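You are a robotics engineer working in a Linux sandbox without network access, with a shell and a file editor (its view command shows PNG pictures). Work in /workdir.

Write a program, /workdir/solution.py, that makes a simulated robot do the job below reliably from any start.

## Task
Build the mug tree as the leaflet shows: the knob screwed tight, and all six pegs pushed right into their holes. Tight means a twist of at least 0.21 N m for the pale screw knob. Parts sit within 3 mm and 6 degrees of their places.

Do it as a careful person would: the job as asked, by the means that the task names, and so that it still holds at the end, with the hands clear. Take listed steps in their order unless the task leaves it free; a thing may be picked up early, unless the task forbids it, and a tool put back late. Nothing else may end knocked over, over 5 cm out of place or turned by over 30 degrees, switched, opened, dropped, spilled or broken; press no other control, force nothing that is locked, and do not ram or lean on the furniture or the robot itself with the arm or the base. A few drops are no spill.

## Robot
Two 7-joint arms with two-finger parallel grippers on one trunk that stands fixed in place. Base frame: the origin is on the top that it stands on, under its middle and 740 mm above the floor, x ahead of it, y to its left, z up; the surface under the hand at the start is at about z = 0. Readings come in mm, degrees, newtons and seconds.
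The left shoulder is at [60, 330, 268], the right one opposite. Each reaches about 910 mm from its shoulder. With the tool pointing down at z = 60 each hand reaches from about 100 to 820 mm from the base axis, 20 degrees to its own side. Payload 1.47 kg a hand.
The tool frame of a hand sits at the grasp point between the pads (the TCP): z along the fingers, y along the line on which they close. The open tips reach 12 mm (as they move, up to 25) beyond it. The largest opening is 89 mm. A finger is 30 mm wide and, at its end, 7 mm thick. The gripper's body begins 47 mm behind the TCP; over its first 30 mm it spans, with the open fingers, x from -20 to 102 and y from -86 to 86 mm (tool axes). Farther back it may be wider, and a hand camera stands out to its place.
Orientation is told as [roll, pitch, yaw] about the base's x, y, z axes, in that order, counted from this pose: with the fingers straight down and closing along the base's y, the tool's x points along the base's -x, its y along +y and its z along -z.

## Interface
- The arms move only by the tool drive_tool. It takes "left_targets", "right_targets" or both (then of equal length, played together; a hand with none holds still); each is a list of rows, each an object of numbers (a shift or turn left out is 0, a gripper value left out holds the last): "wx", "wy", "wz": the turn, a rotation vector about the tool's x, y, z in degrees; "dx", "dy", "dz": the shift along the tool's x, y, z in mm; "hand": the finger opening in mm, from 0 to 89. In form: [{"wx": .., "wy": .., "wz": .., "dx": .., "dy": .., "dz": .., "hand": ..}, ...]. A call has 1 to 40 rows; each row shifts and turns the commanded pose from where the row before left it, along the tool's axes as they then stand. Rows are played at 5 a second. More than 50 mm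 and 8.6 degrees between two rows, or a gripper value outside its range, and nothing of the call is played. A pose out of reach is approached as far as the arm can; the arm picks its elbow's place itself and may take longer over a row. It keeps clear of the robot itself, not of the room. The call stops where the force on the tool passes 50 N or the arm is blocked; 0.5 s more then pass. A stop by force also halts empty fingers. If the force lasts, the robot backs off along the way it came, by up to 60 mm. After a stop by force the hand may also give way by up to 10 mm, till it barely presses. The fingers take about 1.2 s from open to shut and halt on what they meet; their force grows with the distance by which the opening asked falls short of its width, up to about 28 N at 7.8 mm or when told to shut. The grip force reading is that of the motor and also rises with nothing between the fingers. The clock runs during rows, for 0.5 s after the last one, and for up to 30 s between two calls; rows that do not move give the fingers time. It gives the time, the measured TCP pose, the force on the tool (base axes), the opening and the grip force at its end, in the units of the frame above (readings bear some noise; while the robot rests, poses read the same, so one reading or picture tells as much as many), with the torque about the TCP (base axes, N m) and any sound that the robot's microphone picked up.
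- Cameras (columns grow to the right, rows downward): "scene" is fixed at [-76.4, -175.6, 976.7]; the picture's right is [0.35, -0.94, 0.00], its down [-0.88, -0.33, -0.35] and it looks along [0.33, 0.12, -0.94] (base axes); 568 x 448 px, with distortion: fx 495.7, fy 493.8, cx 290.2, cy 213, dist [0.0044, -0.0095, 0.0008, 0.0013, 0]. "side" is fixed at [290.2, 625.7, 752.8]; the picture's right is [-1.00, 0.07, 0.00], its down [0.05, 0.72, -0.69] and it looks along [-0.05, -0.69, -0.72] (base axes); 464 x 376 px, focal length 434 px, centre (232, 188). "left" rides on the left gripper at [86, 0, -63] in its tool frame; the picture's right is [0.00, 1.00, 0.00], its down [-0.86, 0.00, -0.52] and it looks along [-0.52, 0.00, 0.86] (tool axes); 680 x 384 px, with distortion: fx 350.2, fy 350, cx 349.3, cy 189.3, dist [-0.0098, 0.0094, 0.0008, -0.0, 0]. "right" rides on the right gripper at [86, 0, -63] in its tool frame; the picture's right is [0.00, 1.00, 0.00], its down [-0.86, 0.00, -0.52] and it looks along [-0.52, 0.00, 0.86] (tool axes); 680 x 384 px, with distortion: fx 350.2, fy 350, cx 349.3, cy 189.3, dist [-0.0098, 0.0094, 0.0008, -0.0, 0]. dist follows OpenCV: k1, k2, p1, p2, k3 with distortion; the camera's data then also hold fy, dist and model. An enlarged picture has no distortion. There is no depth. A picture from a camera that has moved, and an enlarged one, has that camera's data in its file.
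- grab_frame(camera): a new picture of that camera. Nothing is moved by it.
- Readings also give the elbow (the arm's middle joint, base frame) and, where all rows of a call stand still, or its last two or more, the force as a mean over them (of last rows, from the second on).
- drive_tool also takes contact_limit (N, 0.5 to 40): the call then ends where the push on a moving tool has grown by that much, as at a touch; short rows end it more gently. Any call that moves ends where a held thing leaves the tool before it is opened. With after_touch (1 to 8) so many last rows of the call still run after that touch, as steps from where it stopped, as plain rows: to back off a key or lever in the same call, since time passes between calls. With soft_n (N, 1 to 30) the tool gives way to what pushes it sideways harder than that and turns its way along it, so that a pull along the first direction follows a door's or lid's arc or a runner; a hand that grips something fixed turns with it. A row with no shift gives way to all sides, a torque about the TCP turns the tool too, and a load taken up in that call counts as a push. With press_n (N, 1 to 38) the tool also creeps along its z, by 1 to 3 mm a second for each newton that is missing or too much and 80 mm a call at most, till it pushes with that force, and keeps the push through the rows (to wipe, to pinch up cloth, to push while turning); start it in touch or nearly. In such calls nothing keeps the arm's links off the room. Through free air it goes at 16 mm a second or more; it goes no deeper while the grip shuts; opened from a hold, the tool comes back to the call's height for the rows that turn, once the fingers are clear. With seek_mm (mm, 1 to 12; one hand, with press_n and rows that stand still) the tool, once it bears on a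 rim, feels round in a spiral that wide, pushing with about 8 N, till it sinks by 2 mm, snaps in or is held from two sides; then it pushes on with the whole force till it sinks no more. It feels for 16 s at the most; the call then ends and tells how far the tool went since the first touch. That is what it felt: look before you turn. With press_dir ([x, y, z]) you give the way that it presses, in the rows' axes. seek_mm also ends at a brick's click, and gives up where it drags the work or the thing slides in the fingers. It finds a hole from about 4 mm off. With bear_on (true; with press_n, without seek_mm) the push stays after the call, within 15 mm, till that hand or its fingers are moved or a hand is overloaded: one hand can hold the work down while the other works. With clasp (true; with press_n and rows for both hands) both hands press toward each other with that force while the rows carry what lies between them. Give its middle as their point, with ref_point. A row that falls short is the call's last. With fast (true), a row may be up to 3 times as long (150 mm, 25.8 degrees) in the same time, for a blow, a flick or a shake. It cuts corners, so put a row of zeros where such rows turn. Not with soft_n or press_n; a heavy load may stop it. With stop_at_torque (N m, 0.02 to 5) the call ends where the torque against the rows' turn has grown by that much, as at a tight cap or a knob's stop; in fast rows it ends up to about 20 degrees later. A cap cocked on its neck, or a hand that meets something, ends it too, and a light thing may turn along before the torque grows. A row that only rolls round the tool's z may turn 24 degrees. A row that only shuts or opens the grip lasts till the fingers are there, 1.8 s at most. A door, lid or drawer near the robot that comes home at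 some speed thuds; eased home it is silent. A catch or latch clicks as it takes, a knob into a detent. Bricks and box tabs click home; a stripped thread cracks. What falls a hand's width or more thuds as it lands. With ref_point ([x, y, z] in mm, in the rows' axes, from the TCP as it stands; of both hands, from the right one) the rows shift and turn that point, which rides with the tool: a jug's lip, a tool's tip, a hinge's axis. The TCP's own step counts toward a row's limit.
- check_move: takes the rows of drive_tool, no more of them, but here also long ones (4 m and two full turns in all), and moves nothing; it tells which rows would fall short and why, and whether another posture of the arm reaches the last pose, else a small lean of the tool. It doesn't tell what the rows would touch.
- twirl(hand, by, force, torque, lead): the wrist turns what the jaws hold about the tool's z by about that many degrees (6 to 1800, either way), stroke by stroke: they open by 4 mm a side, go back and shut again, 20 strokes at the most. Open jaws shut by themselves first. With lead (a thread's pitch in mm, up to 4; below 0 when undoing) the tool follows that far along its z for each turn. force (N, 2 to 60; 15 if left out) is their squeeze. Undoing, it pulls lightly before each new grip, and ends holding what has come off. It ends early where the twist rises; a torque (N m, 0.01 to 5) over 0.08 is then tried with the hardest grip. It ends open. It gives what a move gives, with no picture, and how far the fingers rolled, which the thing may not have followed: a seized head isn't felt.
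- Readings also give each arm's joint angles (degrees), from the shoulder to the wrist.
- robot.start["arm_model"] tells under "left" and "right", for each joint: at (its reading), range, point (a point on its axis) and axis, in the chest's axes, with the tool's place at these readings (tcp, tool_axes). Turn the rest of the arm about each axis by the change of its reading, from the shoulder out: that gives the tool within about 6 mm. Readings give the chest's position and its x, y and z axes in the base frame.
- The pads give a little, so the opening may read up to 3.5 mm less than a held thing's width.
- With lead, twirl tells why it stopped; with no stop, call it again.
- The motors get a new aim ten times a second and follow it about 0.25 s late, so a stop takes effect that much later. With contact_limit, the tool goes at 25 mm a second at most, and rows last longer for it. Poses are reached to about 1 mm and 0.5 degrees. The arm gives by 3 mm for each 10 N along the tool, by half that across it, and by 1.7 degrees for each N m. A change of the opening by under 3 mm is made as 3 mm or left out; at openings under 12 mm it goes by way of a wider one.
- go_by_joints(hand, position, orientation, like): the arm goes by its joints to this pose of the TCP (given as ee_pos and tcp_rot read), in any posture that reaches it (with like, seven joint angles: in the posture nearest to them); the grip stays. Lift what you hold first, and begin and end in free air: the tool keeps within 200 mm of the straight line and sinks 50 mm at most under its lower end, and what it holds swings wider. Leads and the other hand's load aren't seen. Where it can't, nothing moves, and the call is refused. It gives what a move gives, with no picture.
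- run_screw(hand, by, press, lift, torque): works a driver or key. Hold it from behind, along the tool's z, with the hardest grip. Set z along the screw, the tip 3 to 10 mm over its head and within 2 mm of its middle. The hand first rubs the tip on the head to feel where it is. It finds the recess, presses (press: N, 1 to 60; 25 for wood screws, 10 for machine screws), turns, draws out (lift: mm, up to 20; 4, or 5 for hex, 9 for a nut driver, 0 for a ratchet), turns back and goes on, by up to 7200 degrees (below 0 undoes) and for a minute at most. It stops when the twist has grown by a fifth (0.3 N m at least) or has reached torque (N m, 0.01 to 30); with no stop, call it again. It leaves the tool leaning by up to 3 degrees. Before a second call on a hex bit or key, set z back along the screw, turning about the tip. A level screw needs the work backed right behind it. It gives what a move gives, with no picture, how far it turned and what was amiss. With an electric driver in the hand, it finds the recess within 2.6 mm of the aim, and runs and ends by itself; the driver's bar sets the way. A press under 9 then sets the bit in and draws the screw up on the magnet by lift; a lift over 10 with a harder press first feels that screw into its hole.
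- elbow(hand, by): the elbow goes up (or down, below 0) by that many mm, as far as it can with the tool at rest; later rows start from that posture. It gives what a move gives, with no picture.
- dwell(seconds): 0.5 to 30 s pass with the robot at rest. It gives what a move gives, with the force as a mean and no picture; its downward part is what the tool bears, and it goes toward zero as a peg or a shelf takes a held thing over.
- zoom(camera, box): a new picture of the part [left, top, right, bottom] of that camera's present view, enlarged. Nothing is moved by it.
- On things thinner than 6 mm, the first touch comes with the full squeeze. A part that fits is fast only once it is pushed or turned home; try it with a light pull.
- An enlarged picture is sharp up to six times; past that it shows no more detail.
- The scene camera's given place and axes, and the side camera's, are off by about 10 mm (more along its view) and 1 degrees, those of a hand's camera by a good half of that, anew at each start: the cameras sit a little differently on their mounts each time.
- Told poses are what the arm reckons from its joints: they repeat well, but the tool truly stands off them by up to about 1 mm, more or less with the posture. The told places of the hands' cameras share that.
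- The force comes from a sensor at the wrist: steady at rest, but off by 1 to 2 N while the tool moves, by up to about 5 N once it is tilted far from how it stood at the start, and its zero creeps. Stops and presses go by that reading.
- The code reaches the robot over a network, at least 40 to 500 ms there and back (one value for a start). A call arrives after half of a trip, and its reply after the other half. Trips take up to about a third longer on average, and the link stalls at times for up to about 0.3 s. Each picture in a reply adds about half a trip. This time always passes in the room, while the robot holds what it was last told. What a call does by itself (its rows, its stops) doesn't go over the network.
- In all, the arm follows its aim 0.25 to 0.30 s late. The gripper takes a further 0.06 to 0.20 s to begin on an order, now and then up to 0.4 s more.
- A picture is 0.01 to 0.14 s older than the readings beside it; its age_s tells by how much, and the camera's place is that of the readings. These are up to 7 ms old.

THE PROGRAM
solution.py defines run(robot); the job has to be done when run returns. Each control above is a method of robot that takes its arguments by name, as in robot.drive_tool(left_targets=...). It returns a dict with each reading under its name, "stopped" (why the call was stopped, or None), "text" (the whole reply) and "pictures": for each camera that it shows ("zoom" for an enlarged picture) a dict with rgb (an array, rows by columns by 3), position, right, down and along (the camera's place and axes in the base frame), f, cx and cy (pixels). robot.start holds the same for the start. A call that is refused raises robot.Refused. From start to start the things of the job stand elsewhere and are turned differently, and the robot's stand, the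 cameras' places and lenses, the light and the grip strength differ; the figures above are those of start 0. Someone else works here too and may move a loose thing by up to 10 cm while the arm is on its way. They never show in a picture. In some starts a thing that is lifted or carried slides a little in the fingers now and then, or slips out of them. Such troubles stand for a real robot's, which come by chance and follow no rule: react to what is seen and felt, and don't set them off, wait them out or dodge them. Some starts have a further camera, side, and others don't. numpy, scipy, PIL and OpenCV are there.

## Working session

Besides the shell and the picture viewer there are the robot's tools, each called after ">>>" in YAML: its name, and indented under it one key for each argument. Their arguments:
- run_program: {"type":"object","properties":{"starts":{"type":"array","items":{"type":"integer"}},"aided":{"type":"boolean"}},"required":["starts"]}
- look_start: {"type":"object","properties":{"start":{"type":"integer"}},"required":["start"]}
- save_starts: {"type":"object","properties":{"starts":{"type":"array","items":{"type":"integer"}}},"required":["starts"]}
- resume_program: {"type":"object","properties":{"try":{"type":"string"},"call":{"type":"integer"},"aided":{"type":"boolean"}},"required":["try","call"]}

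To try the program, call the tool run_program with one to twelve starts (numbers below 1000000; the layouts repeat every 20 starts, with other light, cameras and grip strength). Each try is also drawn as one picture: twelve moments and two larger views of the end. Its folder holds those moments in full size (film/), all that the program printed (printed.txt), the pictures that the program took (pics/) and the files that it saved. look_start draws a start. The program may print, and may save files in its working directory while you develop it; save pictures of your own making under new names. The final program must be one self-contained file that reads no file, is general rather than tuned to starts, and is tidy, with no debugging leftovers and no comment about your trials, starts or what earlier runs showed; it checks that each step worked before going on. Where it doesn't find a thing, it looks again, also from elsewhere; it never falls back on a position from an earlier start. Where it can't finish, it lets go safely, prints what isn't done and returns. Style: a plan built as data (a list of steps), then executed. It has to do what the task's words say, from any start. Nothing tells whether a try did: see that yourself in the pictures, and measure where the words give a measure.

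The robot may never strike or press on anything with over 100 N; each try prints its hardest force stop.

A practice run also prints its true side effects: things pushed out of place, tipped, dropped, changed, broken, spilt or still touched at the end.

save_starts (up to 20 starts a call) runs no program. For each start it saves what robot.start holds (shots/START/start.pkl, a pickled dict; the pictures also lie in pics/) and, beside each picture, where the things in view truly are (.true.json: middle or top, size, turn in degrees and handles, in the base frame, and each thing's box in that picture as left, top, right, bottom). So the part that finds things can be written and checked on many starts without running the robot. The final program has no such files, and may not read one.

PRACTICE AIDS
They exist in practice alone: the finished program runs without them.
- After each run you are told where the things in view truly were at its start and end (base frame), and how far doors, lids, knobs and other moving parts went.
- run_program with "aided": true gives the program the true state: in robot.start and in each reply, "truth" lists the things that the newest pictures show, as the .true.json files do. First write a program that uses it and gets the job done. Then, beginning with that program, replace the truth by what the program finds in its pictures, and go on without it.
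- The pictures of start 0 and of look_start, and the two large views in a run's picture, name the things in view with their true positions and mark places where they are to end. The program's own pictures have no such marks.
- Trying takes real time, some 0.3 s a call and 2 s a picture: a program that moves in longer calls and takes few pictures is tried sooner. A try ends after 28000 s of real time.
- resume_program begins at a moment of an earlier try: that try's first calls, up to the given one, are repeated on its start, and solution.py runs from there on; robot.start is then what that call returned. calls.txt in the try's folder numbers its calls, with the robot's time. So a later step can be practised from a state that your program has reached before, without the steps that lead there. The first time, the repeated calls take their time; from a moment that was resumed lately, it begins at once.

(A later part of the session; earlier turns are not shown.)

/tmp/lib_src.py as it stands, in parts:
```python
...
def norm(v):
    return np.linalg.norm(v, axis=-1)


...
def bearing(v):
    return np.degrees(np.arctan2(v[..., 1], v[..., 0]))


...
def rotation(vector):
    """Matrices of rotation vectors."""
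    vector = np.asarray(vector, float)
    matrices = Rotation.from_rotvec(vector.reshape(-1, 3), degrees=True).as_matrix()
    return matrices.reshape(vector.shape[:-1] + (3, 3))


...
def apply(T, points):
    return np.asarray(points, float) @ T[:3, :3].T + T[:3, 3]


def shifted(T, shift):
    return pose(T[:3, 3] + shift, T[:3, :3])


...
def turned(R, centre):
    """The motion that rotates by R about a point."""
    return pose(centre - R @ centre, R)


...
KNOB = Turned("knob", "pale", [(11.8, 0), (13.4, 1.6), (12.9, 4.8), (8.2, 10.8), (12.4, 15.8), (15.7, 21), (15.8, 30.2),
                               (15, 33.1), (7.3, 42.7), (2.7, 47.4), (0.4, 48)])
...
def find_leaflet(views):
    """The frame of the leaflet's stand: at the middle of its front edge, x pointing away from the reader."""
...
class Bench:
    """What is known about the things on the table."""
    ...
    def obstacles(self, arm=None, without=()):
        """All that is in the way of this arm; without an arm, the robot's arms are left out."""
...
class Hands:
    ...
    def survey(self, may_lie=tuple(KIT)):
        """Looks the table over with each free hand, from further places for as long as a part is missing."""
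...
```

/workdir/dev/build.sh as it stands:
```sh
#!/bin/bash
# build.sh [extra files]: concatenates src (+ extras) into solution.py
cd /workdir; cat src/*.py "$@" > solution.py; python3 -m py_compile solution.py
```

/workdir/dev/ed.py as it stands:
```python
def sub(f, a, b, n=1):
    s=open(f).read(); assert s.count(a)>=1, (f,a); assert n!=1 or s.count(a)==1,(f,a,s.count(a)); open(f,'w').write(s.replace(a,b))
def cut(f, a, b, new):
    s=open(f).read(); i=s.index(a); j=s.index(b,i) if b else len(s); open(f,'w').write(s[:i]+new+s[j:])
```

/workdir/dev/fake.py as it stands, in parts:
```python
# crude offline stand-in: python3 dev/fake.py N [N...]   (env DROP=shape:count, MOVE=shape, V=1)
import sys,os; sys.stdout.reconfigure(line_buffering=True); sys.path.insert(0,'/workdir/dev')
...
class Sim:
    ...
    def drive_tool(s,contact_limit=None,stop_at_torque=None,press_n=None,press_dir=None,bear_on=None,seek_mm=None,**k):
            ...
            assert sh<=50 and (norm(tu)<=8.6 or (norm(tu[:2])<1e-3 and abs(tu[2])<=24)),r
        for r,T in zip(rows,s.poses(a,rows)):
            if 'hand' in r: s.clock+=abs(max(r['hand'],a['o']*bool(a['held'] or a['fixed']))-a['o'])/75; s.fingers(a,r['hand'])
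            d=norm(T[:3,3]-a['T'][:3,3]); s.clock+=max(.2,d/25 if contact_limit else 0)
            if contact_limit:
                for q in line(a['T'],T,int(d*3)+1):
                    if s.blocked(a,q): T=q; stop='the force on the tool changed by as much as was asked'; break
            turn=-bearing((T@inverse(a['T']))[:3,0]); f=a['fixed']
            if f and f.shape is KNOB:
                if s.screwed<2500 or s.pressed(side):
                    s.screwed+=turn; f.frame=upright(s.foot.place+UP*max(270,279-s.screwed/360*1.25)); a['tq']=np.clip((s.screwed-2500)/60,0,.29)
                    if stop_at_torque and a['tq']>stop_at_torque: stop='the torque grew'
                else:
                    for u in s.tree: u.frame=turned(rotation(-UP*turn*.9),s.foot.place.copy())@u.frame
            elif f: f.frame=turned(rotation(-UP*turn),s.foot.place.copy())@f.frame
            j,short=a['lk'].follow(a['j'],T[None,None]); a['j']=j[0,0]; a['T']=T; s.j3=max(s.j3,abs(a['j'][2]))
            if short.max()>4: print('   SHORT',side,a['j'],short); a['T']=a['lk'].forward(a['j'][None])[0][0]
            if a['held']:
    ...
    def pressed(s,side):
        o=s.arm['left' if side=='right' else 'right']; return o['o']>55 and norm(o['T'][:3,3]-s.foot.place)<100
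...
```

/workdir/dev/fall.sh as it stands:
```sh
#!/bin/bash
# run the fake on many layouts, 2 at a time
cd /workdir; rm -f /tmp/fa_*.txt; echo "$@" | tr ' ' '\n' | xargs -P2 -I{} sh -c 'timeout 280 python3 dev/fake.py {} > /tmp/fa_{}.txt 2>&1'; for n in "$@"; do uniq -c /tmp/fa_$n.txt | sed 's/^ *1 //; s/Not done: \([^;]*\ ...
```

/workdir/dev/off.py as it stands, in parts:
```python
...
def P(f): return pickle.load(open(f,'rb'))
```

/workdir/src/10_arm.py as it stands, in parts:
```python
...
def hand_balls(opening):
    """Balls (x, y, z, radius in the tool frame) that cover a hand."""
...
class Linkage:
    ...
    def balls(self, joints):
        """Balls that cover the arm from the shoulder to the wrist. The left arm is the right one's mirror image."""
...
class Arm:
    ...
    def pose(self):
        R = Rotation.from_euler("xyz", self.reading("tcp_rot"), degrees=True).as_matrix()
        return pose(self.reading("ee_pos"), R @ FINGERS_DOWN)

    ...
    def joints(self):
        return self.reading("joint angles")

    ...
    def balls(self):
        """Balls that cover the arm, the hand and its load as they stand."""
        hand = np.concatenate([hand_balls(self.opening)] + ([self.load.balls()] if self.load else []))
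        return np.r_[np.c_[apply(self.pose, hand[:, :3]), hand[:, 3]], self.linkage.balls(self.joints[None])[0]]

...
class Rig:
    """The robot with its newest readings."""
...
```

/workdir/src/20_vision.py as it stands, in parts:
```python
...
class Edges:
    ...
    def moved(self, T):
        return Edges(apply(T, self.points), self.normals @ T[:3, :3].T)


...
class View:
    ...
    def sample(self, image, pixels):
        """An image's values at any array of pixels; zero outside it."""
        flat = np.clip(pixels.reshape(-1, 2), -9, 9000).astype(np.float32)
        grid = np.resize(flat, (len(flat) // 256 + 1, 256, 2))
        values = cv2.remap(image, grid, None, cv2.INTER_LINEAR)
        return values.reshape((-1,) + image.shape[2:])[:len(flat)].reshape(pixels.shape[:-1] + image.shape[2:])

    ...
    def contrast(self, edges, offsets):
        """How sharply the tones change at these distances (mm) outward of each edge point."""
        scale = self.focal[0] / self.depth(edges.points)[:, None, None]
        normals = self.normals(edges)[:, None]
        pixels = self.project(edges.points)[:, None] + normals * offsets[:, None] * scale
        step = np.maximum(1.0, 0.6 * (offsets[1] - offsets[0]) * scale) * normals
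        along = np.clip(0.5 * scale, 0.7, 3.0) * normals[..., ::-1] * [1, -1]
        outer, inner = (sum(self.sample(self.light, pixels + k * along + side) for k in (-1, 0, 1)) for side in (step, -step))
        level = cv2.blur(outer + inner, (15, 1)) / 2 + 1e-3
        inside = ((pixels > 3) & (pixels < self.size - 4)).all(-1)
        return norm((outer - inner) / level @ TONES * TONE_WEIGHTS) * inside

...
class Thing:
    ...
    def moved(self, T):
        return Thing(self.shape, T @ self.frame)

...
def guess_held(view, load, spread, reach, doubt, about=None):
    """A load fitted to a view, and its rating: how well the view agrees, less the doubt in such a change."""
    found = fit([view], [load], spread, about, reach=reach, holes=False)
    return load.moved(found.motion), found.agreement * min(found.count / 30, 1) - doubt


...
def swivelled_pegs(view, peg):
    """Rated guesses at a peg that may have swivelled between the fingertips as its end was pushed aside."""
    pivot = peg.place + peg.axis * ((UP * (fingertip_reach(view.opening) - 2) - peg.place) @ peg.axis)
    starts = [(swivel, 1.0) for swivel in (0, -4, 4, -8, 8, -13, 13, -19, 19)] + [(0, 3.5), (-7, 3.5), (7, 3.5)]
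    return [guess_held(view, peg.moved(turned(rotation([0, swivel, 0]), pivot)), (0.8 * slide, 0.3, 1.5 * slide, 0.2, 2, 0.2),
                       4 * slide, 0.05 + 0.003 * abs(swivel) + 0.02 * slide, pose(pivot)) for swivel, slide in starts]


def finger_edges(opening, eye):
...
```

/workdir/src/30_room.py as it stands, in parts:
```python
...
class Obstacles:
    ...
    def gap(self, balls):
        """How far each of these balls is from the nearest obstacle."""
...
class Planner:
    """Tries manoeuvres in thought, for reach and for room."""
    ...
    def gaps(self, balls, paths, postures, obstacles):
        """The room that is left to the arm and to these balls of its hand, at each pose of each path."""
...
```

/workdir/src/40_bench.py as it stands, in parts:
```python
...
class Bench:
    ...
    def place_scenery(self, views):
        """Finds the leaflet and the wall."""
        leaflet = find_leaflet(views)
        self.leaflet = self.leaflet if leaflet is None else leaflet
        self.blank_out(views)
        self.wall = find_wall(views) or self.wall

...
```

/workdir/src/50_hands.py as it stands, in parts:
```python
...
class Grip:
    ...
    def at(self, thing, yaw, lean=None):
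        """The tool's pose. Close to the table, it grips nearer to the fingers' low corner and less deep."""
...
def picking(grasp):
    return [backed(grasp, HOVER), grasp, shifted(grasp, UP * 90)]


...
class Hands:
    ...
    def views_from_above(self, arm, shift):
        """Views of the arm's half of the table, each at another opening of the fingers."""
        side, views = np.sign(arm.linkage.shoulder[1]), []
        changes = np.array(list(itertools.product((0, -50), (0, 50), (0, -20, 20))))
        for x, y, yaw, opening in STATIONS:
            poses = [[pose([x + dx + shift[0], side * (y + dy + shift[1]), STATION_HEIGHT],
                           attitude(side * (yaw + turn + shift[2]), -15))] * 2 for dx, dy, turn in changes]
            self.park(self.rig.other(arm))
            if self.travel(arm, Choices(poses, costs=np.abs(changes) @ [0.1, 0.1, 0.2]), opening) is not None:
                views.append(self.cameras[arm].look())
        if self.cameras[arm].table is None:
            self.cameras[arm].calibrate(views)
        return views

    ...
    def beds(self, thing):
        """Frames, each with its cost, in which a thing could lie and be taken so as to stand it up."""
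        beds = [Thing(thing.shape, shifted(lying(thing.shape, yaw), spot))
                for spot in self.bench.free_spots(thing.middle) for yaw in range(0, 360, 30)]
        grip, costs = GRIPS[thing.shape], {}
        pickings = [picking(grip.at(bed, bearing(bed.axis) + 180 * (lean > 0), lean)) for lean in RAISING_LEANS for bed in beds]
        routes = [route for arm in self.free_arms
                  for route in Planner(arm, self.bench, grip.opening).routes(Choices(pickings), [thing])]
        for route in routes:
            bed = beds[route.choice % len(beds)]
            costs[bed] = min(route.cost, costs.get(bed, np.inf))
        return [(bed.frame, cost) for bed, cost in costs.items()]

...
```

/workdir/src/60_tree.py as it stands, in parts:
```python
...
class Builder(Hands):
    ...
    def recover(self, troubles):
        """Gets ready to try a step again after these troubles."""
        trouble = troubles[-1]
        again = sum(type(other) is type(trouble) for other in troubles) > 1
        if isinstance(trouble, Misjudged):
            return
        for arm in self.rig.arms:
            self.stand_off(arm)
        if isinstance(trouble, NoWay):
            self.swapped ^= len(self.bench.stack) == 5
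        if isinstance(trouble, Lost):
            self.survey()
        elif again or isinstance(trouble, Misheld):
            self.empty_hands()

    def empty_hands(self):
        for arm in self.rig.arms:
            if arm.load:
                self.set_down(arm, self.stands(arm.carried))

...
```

```bash
cd /workdir && cat > /tmp/e1.py <<'EOF'
import sys; sys.path.insert(0,'dev')
from ed import *
sub('src/40_bench.py','''        leaflet = find_leaflet(views)
        self.leaflet = self.leaflet if leaflet is None else leaflet
''','''        if self.leaflet is None:
            self.leaflet = find_leaflet(views)
''')
f='src/60_tree.py'
sub(f,'''        if isinstance(trouble, Lost):
            self.survey()
        elif again or isinstance(trouble, Misheld):
            self.empty_hands()
''','''        if isinstance(trouble, Misheld) or again and not isinstance(trouble, Lost):
            self.empty_hands()
        if isinstance(trouble, Lost) or again and isinstance(trouble, NoWay):
            self.survey()
''')
sub('dev/fake.py','''            if f and f.shape is KNOB:
                if s.screwed<2500''','''            if f and f.shape is KNOB and s.screwed>=2500 and not s.pressed(side):
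                dd=(T[:3,3]-a['T'][:3,3])*[1,1,0]
                if norm(dd)>.5 and T[2,3]>a.get('z0',0)+3:
                    for u in s.tree: u.frame=shifted(u.frame,dd)
            if not f: a['z0']=T[2,3]
            if f and f.shape is KNOB:
                if s.screwed<2500''')
EOF
python3 /tmp/e1.py; sed -i 's/type(other) is type(trouble) for other in troubles/type(other) is type(trouble) for other in troubles/' src/60_tree.py; timeout 570 dev/fall.sh 0 7 13 14 6 9
```

```text
== layout 0 
Traceback (most recent call last):
  File "/workdir/dev/fake.py", line 214, in <module>
    L.run(s); print('  ',marks,'calls',s.calls,'pics',s.pics,'gap',s.low,'j3',round(s.j3),'err',np.round(max(s.err+[0]),1),'rolls',s.rolls,'cpu %.0f'%(time.time()-t0),flush=True)
    ~~~~~^^^
  File "/tmp/lib_src.py", line 2272, in run
    if not carry_out(builder, *step):
           ~~~~~~~~~^^^^^^^^^^^^^^^^
  File "/workdir/dev/fake.py", line 212, in spy
    r=co(b,name,*a); marks.append(round(s.clock)); s.b=b; return r
  File "/tmp/lib_src.py", line 2261, in carry_out
    action(builder, *arguments)
    ~~~~~~^^^^^^^^^^^^^^^^^^^^^
  File "/tmp/lib_src.py", line 1658, in survey
    views += self.views_from_above(arm, shift)
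             ~~~~~~~~~~~~~~~~~~~~~^^^^^^^^^^^^
  File "/tmp/lib_src.py", line 1650, in views_from_above
    self.cameras[arm].calibrate(views)
    ~~~~~~~~~~~~~~~~~~~~~~~~~~~^^^^^^^
  File "/tmp/lib_src.py", line 1313, in calibrate
    self.table = table_tones(views)
                 ~~~~~~~~~~~^^^^^^^
  File "/tmp/lib_src.py", line 913, in table_tones
    tones = np.concatenate([view.sample(view.tones, view.project(places))[view.shows(places)] for view in views])
ValueError: need at least one array to concatenate
== layout 7 
Traceback (most recent call last):
  File "/workdir/dev/fake.py", line 214, in <module>
    L.run(s); print('  ',marks,'calls',s.calls,'pics',s.pics,'gap',s.low,'j3',round(s.j3),'err',np.round(max(s.err+[0]),1),'rolls',s.rolls,'cpu %.0f'%(time.time()-t0),flush=True)
    ~~~~~^^^
  File "/tmp/lib_src.py", line 2272, in run
    if not carry_out(builder, *step):
           ~~~~~~~~~^^^^^^^^^^^^^^^^
  File "/workdir/dev/fake.py", line 212, in spy
    r=co(b,name,*a); marks.append(round(s.clock)); s.b=b; return r
  File "/tmp/lib_src.py", line 2261, in carry_out
    action(builder, *arguments)
    ~~~~~~^^^^^^^^^^^^^^^^^^^^^
  File "/tmp/lib_src.py", line 1658, in survey
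    views += self.views_from_above(arm, shift)
             ~~~~~~~~~~~~~~~~~~~~~^^^^^^^^^^^^
  File "/tmp/lib_src.py", line 1650, in views_from_above
    self.cameras[arm].calibrate(views)
    ~~~~~~~~~~~~~~~~~~~~~~~~~~~^^^^^^^
  File "/tmp/lib_src.py", line 1313, in calibrate
    self.table = table_tones(views)
                 ~~~~~~~~~~~^^^^^^^
  File "/tmp/lib_src.py", line 913, in table_tones
    tones = np.concatenate([view.sample(view.tones, view.project(places))[view.shows(places)] for view in views])
ValueError: need at least one array to concatenate
== layout 13 
Traceback (most recent call last):
  File "/workdir/dev/fake.py", line 214, in <module>
    L.run(s); print('  ',marks,'calls',s.calls,'pics',s.pics,'gap',s.low,'j3',round(s.j3),'err',np.round(max(s.err+[0]),1),'rolls',s.rolls,'cpu %.0f'%(time.time()-t0),flush=True)
    ~~~~~^^^
  File "/tmp/lib_src.py", line 2272, in run
    if not carry_out(builder, *step):
           ~~~~~~~~~^^^^^^^^^^^^^^^^
  File "/workdir/dev/fake.py", line 212, in spy
    r=co(b,name,*a); marks.append(round(s.clock)); s.b=b; return r
  File "/tmp/lib_src.py", line 2261, in carry_out
    action(builder, *arguments)
    ~~~~~~^^^^^^^^^^^^^^^^^^^^^
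  File "/tmp/lib_src.py", line 1658, in survey
    views += self.views_from_above(arm, shift)
             ~~~~~~~~~~~~~~~~~~~~~^^^^^^^^^^^^
  File "/tmp/lib_src.py", line 1650, in views_from_above
    self.cameras[arm].calibrate(views)
    ~~~~~~~~~~~~~~~~~~~~~~~~~~~^^^^^^^
  File "/tmp/lib_src.py", line 1313, in calibrate
    self.table = table_tones(views)
                 ~~~~~~~~~~~^^^^^^^
  File "/tmp/lib_src.py", line 913, in table_tones
    tones = np.concatenate([view.sample(view.tones, view.project(places))[view.shows(places)] for view in views])
ValueError: need at least one array to concatenate
== layout 14 
Traceback (most recent call last):
  File "/workdir/dev/fake.py", line 214, in <module>
    L.run(s); print('  ',marks,'calls',s.calls,'pics',s.pics,'gap',s.low,'j3',round(s.j3),'err',np.round(max(s.err+[0]),1),'rolls',s.rolls,'cpu %.0f'%(time.time()-t0),flush=True)
    ~~~~~^^^
  File "/tmp/lib_src.py", line 2272, in run
    if not carry_out(builder, *step):
           ~~~~~~~~~^^^^^^^^^^^^^^^^
  File "/workdir/dev/fake.py", line 212, in spy
    r=co(b,name,*a); marks.append(round(s.clock)); s.b=b; return r
  File "/tmp/lib_src.py", line 2261, in carry_out
    action(builder, *arguments)
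    ~~~~~~^^^^^^^^^^^^^^^^^^^^^
  File "/tmp/lib_src.py", line 1658, in survey
    views += self.views_from_above(arm, shift)
             ~~~~~~~~~~~~~~~~~~~~~^^^^^^^^^^^^
  File "/tmp/lib_src.py", line 1650, in views_from_above
    self.cameras[arm].calibrate(views)
    ~~~~~~~~~~~~~~~~~~~~~~~~~~~^^^^^^^
  File "/tmp/lib_src.py", line 1313, in calibrate
    self.table = table_tones(views)
                 ~~~~~~~~~~~^^^^^^^
  File "/tmp/lib_src.py", line 913, in table_tones
    tones = np.concatenate([view.sample(view.tones, view.project(places))[view.shows(places)] for view in views])
ValueError: need at least one array to concatenate
== layout 6 
Traceback (most recent call last):
  File "/workdir/dev/fake.py", line 214, in <module>
    L.run(s); print('  ',marks,'calls',s.calls,'pics',s.pics,'gap',s.low,'j3',round(s.j3),'err',np.round(max(s.err+[0]),1),'rolls',s.rolls,'cpu %.0f'%(time.time()-t0),flush=True)
    ~~~~~^^^
  File "/tmp/lib_src.py", line 2272, in run
    if not carry_out(builder, *step):
           ~~~~~~~~~^^^^^^^^^^^^^^^^
  File "/workdir/dev/fake.py", line 212, in spy
    r=co(b,name,*a); marks.append(round(s.clock)); s.b=b; return r
  File "/tmp/lib_src.py", line 2261, in carry_out
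    action(builder, *arguments)
    ~~~~~~^^^^^^^^^^^^^^^^^^^^^
  File "/tmp/lib_src.py", line 1658, in survey
    views += self.views_from_above(arm, shift)
             ~~~~~~~~~~~~~~~~~~~~~^^^^^^^^^^^^
  File "/tmp/lib_src.py", line 1650, in views_from_above
    self.cameras[arm].calibrate(views)
    ~~~~~~~~~~~~~~~~~~~~~~~~~~~^^^^^^^
  File "/tmp/lib_src.py", line 1313, in calibrate
    self.table = table_tones(views)
                 ~~~~~~~~~~~^^^^^^^
  File "/tmp/lib_src.py", line 913, in table_tones
    tones = np.concatenate([view.sample(view.tones, view.project(places))[view.shows(places)] for view in views])
ValueError: need at least one array to concatenate
== layout 9 
Traceback (most recent call last):
  File "/workdir/dev/fake.py", line 214, in <module>
    L.run(s); print('  ',marks,'calls',s.calls,'pics',s.pics,'gap',s.low,'j3',round(s.j3),'err',np.round(max(s.err+[0]),1),'rolls',s.rolls,'cpu %.0f'%(time.time()-t0),flush=True)
    ~~~~~^^^
  File "/tmp/lib_src.py", line 2272, in run
    if not carry_out(builder, *step):
           ~~~~~~~~~^^^^^^^^^^^^^^^^
  File "/workdir/dev/fake.py", line 212, in spy
    r=co(b,name,*a); marks.append(round(s.clock)); s.b=b; return r
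  File "/tmp/lib_src.py", line 2261, in carry_out
    action(builder, *arguments)
    ~~~~~~^^^^^^^^^^^^^^^^^^^^^
  File "/tmp/lib_src.py", line 1658, in survey
    views += self.views_from_above(arm, shift)
             ~~~~~~~~~~~~~~~~~~~~~^^^^^^^^^^^^
  File "/tmp/lib_src.py", line 1650, in views_from_above
    self.cameras[arm].calibrate(views)
    ~~~~~~~~~~~~~~~~~~~~~~~~~~~^^^^^^^
  File "/tmp/lib_src.py", line 1313, in calibrate
    self.table = table_tones(views)
                 ~~~~~~~~~~~^^^^^^^
  File "/tmp/lib_src.py", line 913, in table_tones
    tones = np.concatenate([view.sample(view.tones, view.project(places))[view.shows(places)] for view in views])
ValueError: need at least one array to concatenate
```

```bash
cd /workdir && cat dev/why.py; cat > /tmp/d1.py <<'EOF'
import sys; sys.path.insert(0,'/workdir/dev')
from vf import *
class R:
    def __init__(s,st): s.start=st
rig=Rig(R(P('shots/0/start.pkl'))); b=Bench(rig)
for arm in rig.arms:
    links=arm.linkage.balls(arm.joints[None])[0]
    print(arm.side, arm.joints); print(np.c_[links, b.obstacles(arm).gap(links)])
    h=hand_balls(89); h=np.c_[apply(arm.pose,h[:,:3]),h[:,3]]
    print((norm(h[:6,None,:3]-links[None,:,:3])-h[:6,None,3]-links[None,:,3]).round())
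    print(Planner(arm,b).gaps(hand_balls(89),arm.pose[None,None],arm.joints[None,None],b.obstacles(arm)))
EOF
python3 /tmp/d1.py; diff <(sed -n '/def gaps/,/return np.minimum(np/p' dev/src_022/30_room.py) <(sed -n '/def gaps/,/return np.minimum(np/p' src/30_room.py); sed -n '/def balls/,/return/p' dev/src_022/10_arm.py | head -30
```

```text
# why(planner, choices): explains failing routes
import numpy as np
def why(L,P,choices,away=()):
    from lib import line,shifted,UP,arc,lengths,CRUISE_HEIGHTS,NEEDED_GAP
    mover=P.arm
    obstacles,near=(P.bench.obstacles(mover,[*away,*m]) for m in ((),choices.close_to))
    for c,poses in enumerate(choices.manoeuvres):
        work=np.concatenate([poses[0][None]]+[line(a,b,6) for a,b in zip(poses,poses[1:])]); out=[]
        for h in CRUISE_HEIGHTS:
            over=[shifted(T,UP*max(0,h-T[2,3])) for T in (P.start,poses[0])]
            for lw in (0,1):
                sw=arc(over[0],over[1],P.linkage.shoulder,lw,22)
                if lengths(over[0],sw)[1].sum()>325: continue
                way=np.concatenate([line(P.start,over[0],6),sw,line(over[1],poses[0],7)]); n=len(way)
                po,sh=P.linkage.follow(P.joints,np.concatenate([way,work])[None]); sl=P.linkage.slack(po)
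                if sh.max()>2.5 or sl.min()<2:
                    k=int(np.argmax((sh[0]>2.5)|(sl[0]<2))); j=np.minimum(po[0,k]-P.linkage.low,P.linkage.high-po[0,k]).argmin(); out.append(f'J{j+1}@{k}'); continue
                jerk=np.abs(np.diff(po,axis=1)).max()
                g=P.gaps(P.loaded,way[None],po[:,:n],obstacles)[0]; w=P.gaps(P.bare,work[None],po[:,n:],near)[0]
                out.append(f'[j{jerk:.0f} way{g.min():.0f}@{g.argmin()} end{g[-1]:.0f} work{w.min():.0f}]')
        print(c,poses[0][:3,3].round(),' '.join(out))
left [  42.1  -13.9   -4.   114.1   -1.    79.7 -141.5]
[[ 59.97 330.02 268.    64.   -81.  ]
 [ 13.51 280.36 272.85  60.   -72.15]
 [ -3.52 298.43 372.84  64.    23.84]
 [ 37.68 350.15 389.34  56.    48.34]
 [ 22.37 364.07 474.88  54.   135.88]
 [ 23.08 324.56 557.8   58.   214.8 ]
 [ 89.95 399.34 563.86  60.   218.86]
 [151.07 349.84 616.77  62.   269.77]
 [125.18 286.43 626.66  56.   276.37]
 [186.91 237.57 612.46  52.   275.46]
 [253.99 207.42 599.09  52.   262.09]
 [339.74 177.8  583.66  58.   240.66]
 [323.83 129.17 580.45  56.   239.45]
 [372.44  90.69 582.53  58.   239.53]]
[[ 279.  284.  283.  293.  324.  318.  331.  291.  273.  212.  166.  133.  112.  119.]
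 [ 317.  325.  323.  328.  355.  347.  353.  307.  291.  226.  173.  125.  106.  104.]
 [ 344.  358.  359.  361.  389.  383.  381.  332.  322.  255.  194.  131.  117.  103.]
 [ 348.  361.  346.  345.  360.  340.  337.  276.  263.  190.  124.   50.   31.    8.]
 [ 366.  378.  354.  352.  358.  330.  326.  258.  242.  167.   97.   18.   -6.  -40.]
 [ 390.  401.  366.  362.  357.  319.  314.  236.  219.  143.   71.  -11.  -38. -102.]]
[[-72.15]]
right [  71.1  -47.6  -41.3  130.6  -29.2   88.9 -139. ]
[[  60.23 -329.98  268.     64.    -81.  ]
 [  -5.3  -311.47  271.37   60.    -73.63]
 [ -28.02 -384.08  340.83   64.     -8.17]
 [  30.37 -417.31  352.3    56.     11.3 ]
 [   9.68 -478.7   411.91   54.     76.35]
 [   8.56 -497.45  501.82   58.    163.79]
 [  70.12 -565.93  461.57   60.    135.36]
 [ 142.15 -543.55  518.96   62.    175.48]
 [ 121.54 -492.84  561.3    56.    220.3 ]
 [ 181.86 -440.32  559.89   52.    222.89]
 [ 248.26 -406.05  558.23   52.    221.23]
 [ 333.56 -371.55  556.71   58.    213.71]
 [ 315.62 -323.53  556.37   56.    215.37]
 [ 362.37 -282.82  558.46   58.    215.46]]
[[ 168.  228.  247.  215.  269.  298.  291.  253.  253.  196.  155.  132.  113.  119.]
 [ 214.  274.  291.  256.  305.  329.  318.  273.  273.  211.  162.  124.  106.  104.]
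 [ 251.  314.  333.  295.  344.  366.  348.  299.  304.  239.  183.  129.  117.  102.]
 [ 258.  316.  322.  284.  321.  329.  317.  256.  252.  180.  116.   48.   31.    8.]
 [ 278.  333.  331.  294.  323.  321.  314.  246.  236.  162.   92.   16.   -6.  -41.]
 [ 306.  356.  345.  309.  328.  314.  313.  236.  219.  143.   71.  -11.  -38. -102.]]
[[-73.63]]
5,6c5,6
<         links = self.linkage.balls(postures.reshape(-1, 7)).reshape(paths.shape[:2] + (9, 4))
<         gap = obstacles.gap(np.concatenate([hand, links[:, :, :6]], 2)).min(-1)
---
>         links = self.linkage.balls(postures.reshape(-1, 7)).reshape(paths.shape[:2] + (-1, 4))
>         gap = obstacles.gap(np.concatenate([hand, links[:, :, 1:]], 2)).min(-1)
8,9c8,9
<         apart = norm(hand[:, :, :6, None, :3] - links[:, :, None, 6:, :3])
<         own = (apart - hand[:, :, :6, None, 3] - links[:, :, None, 6:, 3]).min((-1, -2))
---
>         apart = norm(hand[:, :, :6, None, :3] - links[:, :, None, :6, :3])
>         own = (apart - hand[:, :, :6, None, 3] - links[:, :, None, :6, 3]).min((-1, -2))
    def balls(self, joints):
        """Balls that cover the wrist, the forearm and (the last four) the upper arm."""
        _, points, axes = self.forward(joints)
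        wrist, elbow = points[:, 5], points[:, 3]
        back = axes[:, 4] * np.sign(np.sum(axes[:, 4] * (elbow - wrist), -1))[:, None]
        centres = [wrist + back * d for d in (0, 70, 140, 210, 280)]
        centres += [self.shoulder + (elbow - self.shoulder) * s for s in (1.0, 0.66, 0.33, 0.0)]
        radii = np.broadcast_to([64, 60, 56, 54, 58, 72, 62, 66, 72], (len(joints), 9))
        return np.concatenate([np.stack(centres, 1), radii[..., None]], -1)
    def balls(self):
        """Balls that cover the arm, the hand and its load as they stand."""
        hand = np.concatenate([hand_balls(self.opening)] + ([self.load.balls()] if self.load else []))
        return np.r_[np.c_[apply(self.pose, hand[:, :3]), hand[:, 3]], self.linkage.balls(self.joints[None])[0]]
```

```bash
cd /workdir && cat > /tmp/e1.py <<'EOF'
import sys; sys.path.insert(0,'dev')
from ed import *
sub('src/30_room.py','''        gap = obstacles.gap(np.concatenate([hand, links[:, :, 1:]], 2)).min(-1)
''','''        moving = links[:, :, 1 if self.bench.foot else 4:]  # the upper arm cannot keep above an unseen table
        gap = obstacles.gap(np.concatenate([hand, moving], 2)).min(-1)
''')
sub('src/50_hands.py','''        if self.cameras[arm].table is None:
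''','''        if views and self.cameras[arm].table is None:
''')
EOF
python3 /tmp/e1.py; timeout 570 dev/fall.sh 0 7 13 14 6 9
```

```text
== layout 0 
   [32, 72, 109, 158, 195, 295, 397, 447, 496, 543, 584, 633, 680, 692] calls 417 pics 95 gap (5.5, 'right ball17 [ 132. -109.    7.] table t=174') j3 125 err 0.4 rolls [89, 88, 45, 89, 90, 90] cpu 13
== layout 7 
lower peg 1: the right arm finds no way
   [32, 72, 111, 159, 192, 235, 334, 388, 437, 488, 522, 569, 620, 631] calls 368 pics 87 gap (-3.6, 'left ball37 [629. 273. 316.] leaf t=80') j3 111 err 0.3 rolls [88, 90, 70, 70, 70, 70] cpu 101
== layout 13 
   [31, 72, 110, 147, 181, 220, 322, 368, 413, 459, 490, 537, 590, 606] calls 360 pics 85 gap (5.1, 'right ball12 [194. -59. 110.] cyl t=349') j3 107 err 0.3 rolls [90, 90, 90, 70, 70, 70] cpu 85
== layout 14 
   [28, 67, 106, 142, 176, 274, 372, 422, 472, 519, 560, 612, 662, 677] calls 404 pics 93 gap (5.5, 'right ball17 [365. -27.   7.] table t=156') j3 80 err 0.3 rolls [88, 89, 88, 89, 90, 90] cpu 119
== layout 6 
   [28, 68, 105, 158, 193, 268, 368, 420, 468, 515, 554, 602, 652, 664] calls 398 pics 92 gap (4.3, 'right ball29 [-101.  -98.  344.] cyl t=393') j3 124 err 0.3 rolls [88, 89, 88, 70, 70, 70] cpu 124
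== layout 9 
   [32, 71, 109, 146, 181, 251, 353, 397, 449, 499, 545, 594, 641, 653] calls 391 pics 90 gap (4.6, 'right ball21 [ 235. -281.  110.] cyl t=479') j3 103 err 0.4 rolls [70, 90, 89, 89, 88, 90] cpu 96
```

```bash
cd /workdir && timeout 575 dev/fall.sh 1 2 3 4 5 8 10 11
```

```text
== layout 1 
   [32, 70, 111, 149, 184, 223, 325, 371, 415, 462, 505, 552, 598, 607] calls 372 pics 87 gap (4.1, 'right ball12 [375. -91. 313.] balls t=596') j3 64 err 0.3 rolls [89, 88, 87, 90, 90, 90] cpu 96
== layout 2 
   [30, 68, 106, 144, 179, 220, 320, 376, 431, 479, 523, 567, 615, 628] calls 376 pics 87 gap (4.1, 'right ball21 [ 345. -200.  110.] cyl t=459') j3 82 err 0.3 rolls [90, 90, 90, 89, 89, 90] cpu 88
== layout 3 
   [30, 69, 107, 157, 191, 233, 334, 377, 425, 472, 515, 562, 607, 615] calls 378 pics 89 gap (4.3, 'right ball12 [336. -62. 313.] balls t=560') j3 88 err 0.2 rolls [90, 90, 89, 90, 90, 70] cpu 94
== layout 4 
   [30, 68, 106, 141, 173, 243, 341, 384, 431, 482, 513, 558, 608, 621] calls 374 pics 88 gap (5.5, 'left ball17 [310. 283.   7.] table t=153') j3 80 err 0.3 rolls [88, 90, 70, 90, 90, 90] cpu 98
== layout 5 
   [32, 72, 110, 146, 207, 277, 377, 423, 466, 511, 558, 605, 653, 661] calls 403 pics 93 gap (5.5, 'left ball6 [190. 213.   7.] table t=186') j3 80 err 0.4 rolls [90, 89, 89, 90, 89, 88] cpu 117
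== layout 8 
   [30, 69, 108, 145, 178, 250, 349, 394, 437, 485, 528, 576, 621, 630] calls 384 pics 90 gap (5.5, 'left ball17 [344. 339.   7.] table t=158') j3 65 err 0.3 rolls [89, 88, 89, 90, 90, 87] cpu 97
== layout 10 
   [32, 70, 108, 147, 182, 251, 352, 405, 456, 507, 538, 588, 627, 639] calls 382 pics 88 gap (5.5, 'left ball15 [440. 240.   7.] table t=162') j3 93 err 0.2 rolls [90, 89, 90, 90, 89, 90] cpu 95
== layout 11 
   [30, 69, 108, 146, 246, 286, 388, 432, 476, 524, 573, 623, 668, 678] calls 400 pics 93 gap (5.5, 'right ball15 [283. 200.   7.] table t=226') j3 92 err 0.3 rolls [88, 88, 90, 87, 90, 90] cpu 117
```

```bash
cd /workdir && timeout 575 dev/fall.sh 12 15 16 17 18 19; dev/build.sh; awk 'length>125{print FILENAME": "FNR": "length}' src/*.py; python3 -m pyflakes solution.py 2>&1 | head; python3 - <<'EOF'
import re,ast
s=open('/workdir/solution.py').read(); t=ast.parse(s)
names=[n.name for n in ast.walk(t) if isinstance(n,(ast.FunctionDef,ast.ClassDef))]
for n in t.body:
    if isinstance(n,ast.Assign):
        for x in ast.walk(n.targets[0]):
            if isinstance(x,ast.Name): names.append(x.id)
print([n for n in set(names) if len(re.findall(r'\b'+n+r'\b',s))<2])
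EOF
```

```text
== layout 12 
   [30, 69, 108, 155, 188, 227, 328, 376, 427, 477, 520, 567, 614, 623] calls 379 pics 89 gap (4.1, 'right ball12 [245. -47. 313.] balls t=517') j3 53 err 0.3 rolls [90, 90, 89, 90, 90, 89] cpu 90
== layout 15 
   [32, 71, 110, 160, 197, 240, 341, 386, 436, 484, 511, 555, 604, 613] calls 370 pics 87 gap (5.5, 'right ball6 [295. 322.   7.] table t=176') j3 66 err 0.4 rolls [89, 90, 90, 89, 90, 88] cpu 89
== layout 16 
   by joints strays 204.16395176926267 [-121.3   57.7  144.5  114.9  -32.4  113.5  -66.3] [  3.1 -37.4 -14.4 118.1  -8.8  98.3 -99.6]
   [30, 68, 108, 145, 184, 226, 327, 375, 425, 473, 507, 547, 595, 604] calls 361 pics 85 gap (5.5, 'right ball15 [306. 279.   7.] table t=162') j3 144 err 0.3 rolls [90, 70, 90, 90, 88, 70] cpu 85
== layout 17 
   [28, 67, 105, 142, 177, 277, 375, 427, 479, 529, 571, 619, 665, 674] calls 407 pics 93 gap (4.3, 'right ball12 [ 305. -160.  313.] balls t=616') j3 64 err 0.2 rolls [90, 90, 89, 89, 90, 90] cpu 122
== layout 18 
   [30, 70, 107, 156, 189, 228, 331, 378, 429, 481, 513, 558, 608, 617] calls 370 pics 87 gap (5.2, 'left ball0 [560.  78. 227.] leaf t=195') j3 88 err 0.3 rolls [88, 90, 90, 90, 90, 90] cpu 88
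== layout 19 
   [30, 69, 108, 144, 179, 218, 319, 368, 416, 463, 505, 553, 600, 610] calls 375 pics 87 gap (5.5, 'left ball8 [441. 244.   7.] table t=158') j3 54 err 0.3 rolls [90, 88, 90, 88, 90, 88] cpu 87
src/20_vision.py: 249: 126
src/20_vision.py: 444: 126
src/50_hands.py: 245: 128
python3.13: No module named pyflakes
['__getitem__', '__add__']
```

```bash
cd /workdir && cat > /tmp/e1.py <<'EOF'
import sys; sys.path.insert(0,'dev')
from ed import *
f='src/20_vision.py'
sub(f,'''        outer, inner = (sum(self.sample(self.light, pixels + k * along + side) for k in (-1, 0, 1)) for side in (step, -step))
''','''        outer, inner = (sum(self.sample(self.light, pixels + k * along + side) for k in (-1, 0, 1))
                        for side in (step, -step))
''')
sub(f,'''    return [guess_held(view, peg.moved(turned(rotation([0, swivel, 0]), pivot)), (0.8 * slide, 0.3, 1.5 * slide, 0.2, 2, 0.2),
                       4 * slide, 0.05 + 0.003 * abs(swivel) + 0.02 * slide, pose(pivot)) for swivel, slide in starts]
''','''    return [guess_held(view, peg.moved(turned(rotation([0, swivel, 0]), pivot)),
                       (0.8 * slide, 0.3, 1.5 * slide, 0.2, 2, 0.2), 4 * slide,
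                       0.05 + 0.003 * abs(swivel) + 0.02 * slide, pose(pivot)) for swivel, slide in starts]
''')
sub('src/50_hands.py','''        pickings = [picking(grip.at(bed, bearing(bed.axis) + 180 * (lean > 0), lean)) for lean in RAISING_LEANS for bed in beds]
''','''        pickings = [picking(grip.at(bed, bearing(bed.axis) + 180 * (lean > 0), lean))
                    for lean in RAISING_LEANS for bed in beds]
''')
EOF
python3 /tmp/e1.py; rm -rf dev/src_024; cp -r src dev/src_024; dev/build.sh dev/spy.py; (SPY=1 DROP=hub timeout 280 python3 dev/fake.py 2 | cut -c1-200) ; df -h /workdir | tail -1; du -sh runs
```

```text
== layout 2 
   DROPPED to [ 364.2  181.1   29. ]
lower hub onto the rod: the hub slipped out of the fingers
upper hub onto the rod, its holes between the lower ones: the hub's holes lie otherwise than it seemed
The mug tree is built.
[30, 111, 149, 237, 272, 312, 413, 461, 511, 559, 603, 653, 698, 709] real 117 cpu 115
   [30, 111, 149, 237, 272, 312, 413, 461, 511, 559, 603, 653, 698, 709] calls 425 pics 101 gap (5.4, 'left ball17 [ 405.   75.    7.] table t=251') j3 56 err 0.2 rolls [89, 90, 90, 90, 89, 88] cpu 11
/dev/vda        252G  4.6G   77G   6% /
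2.5G	runs
```

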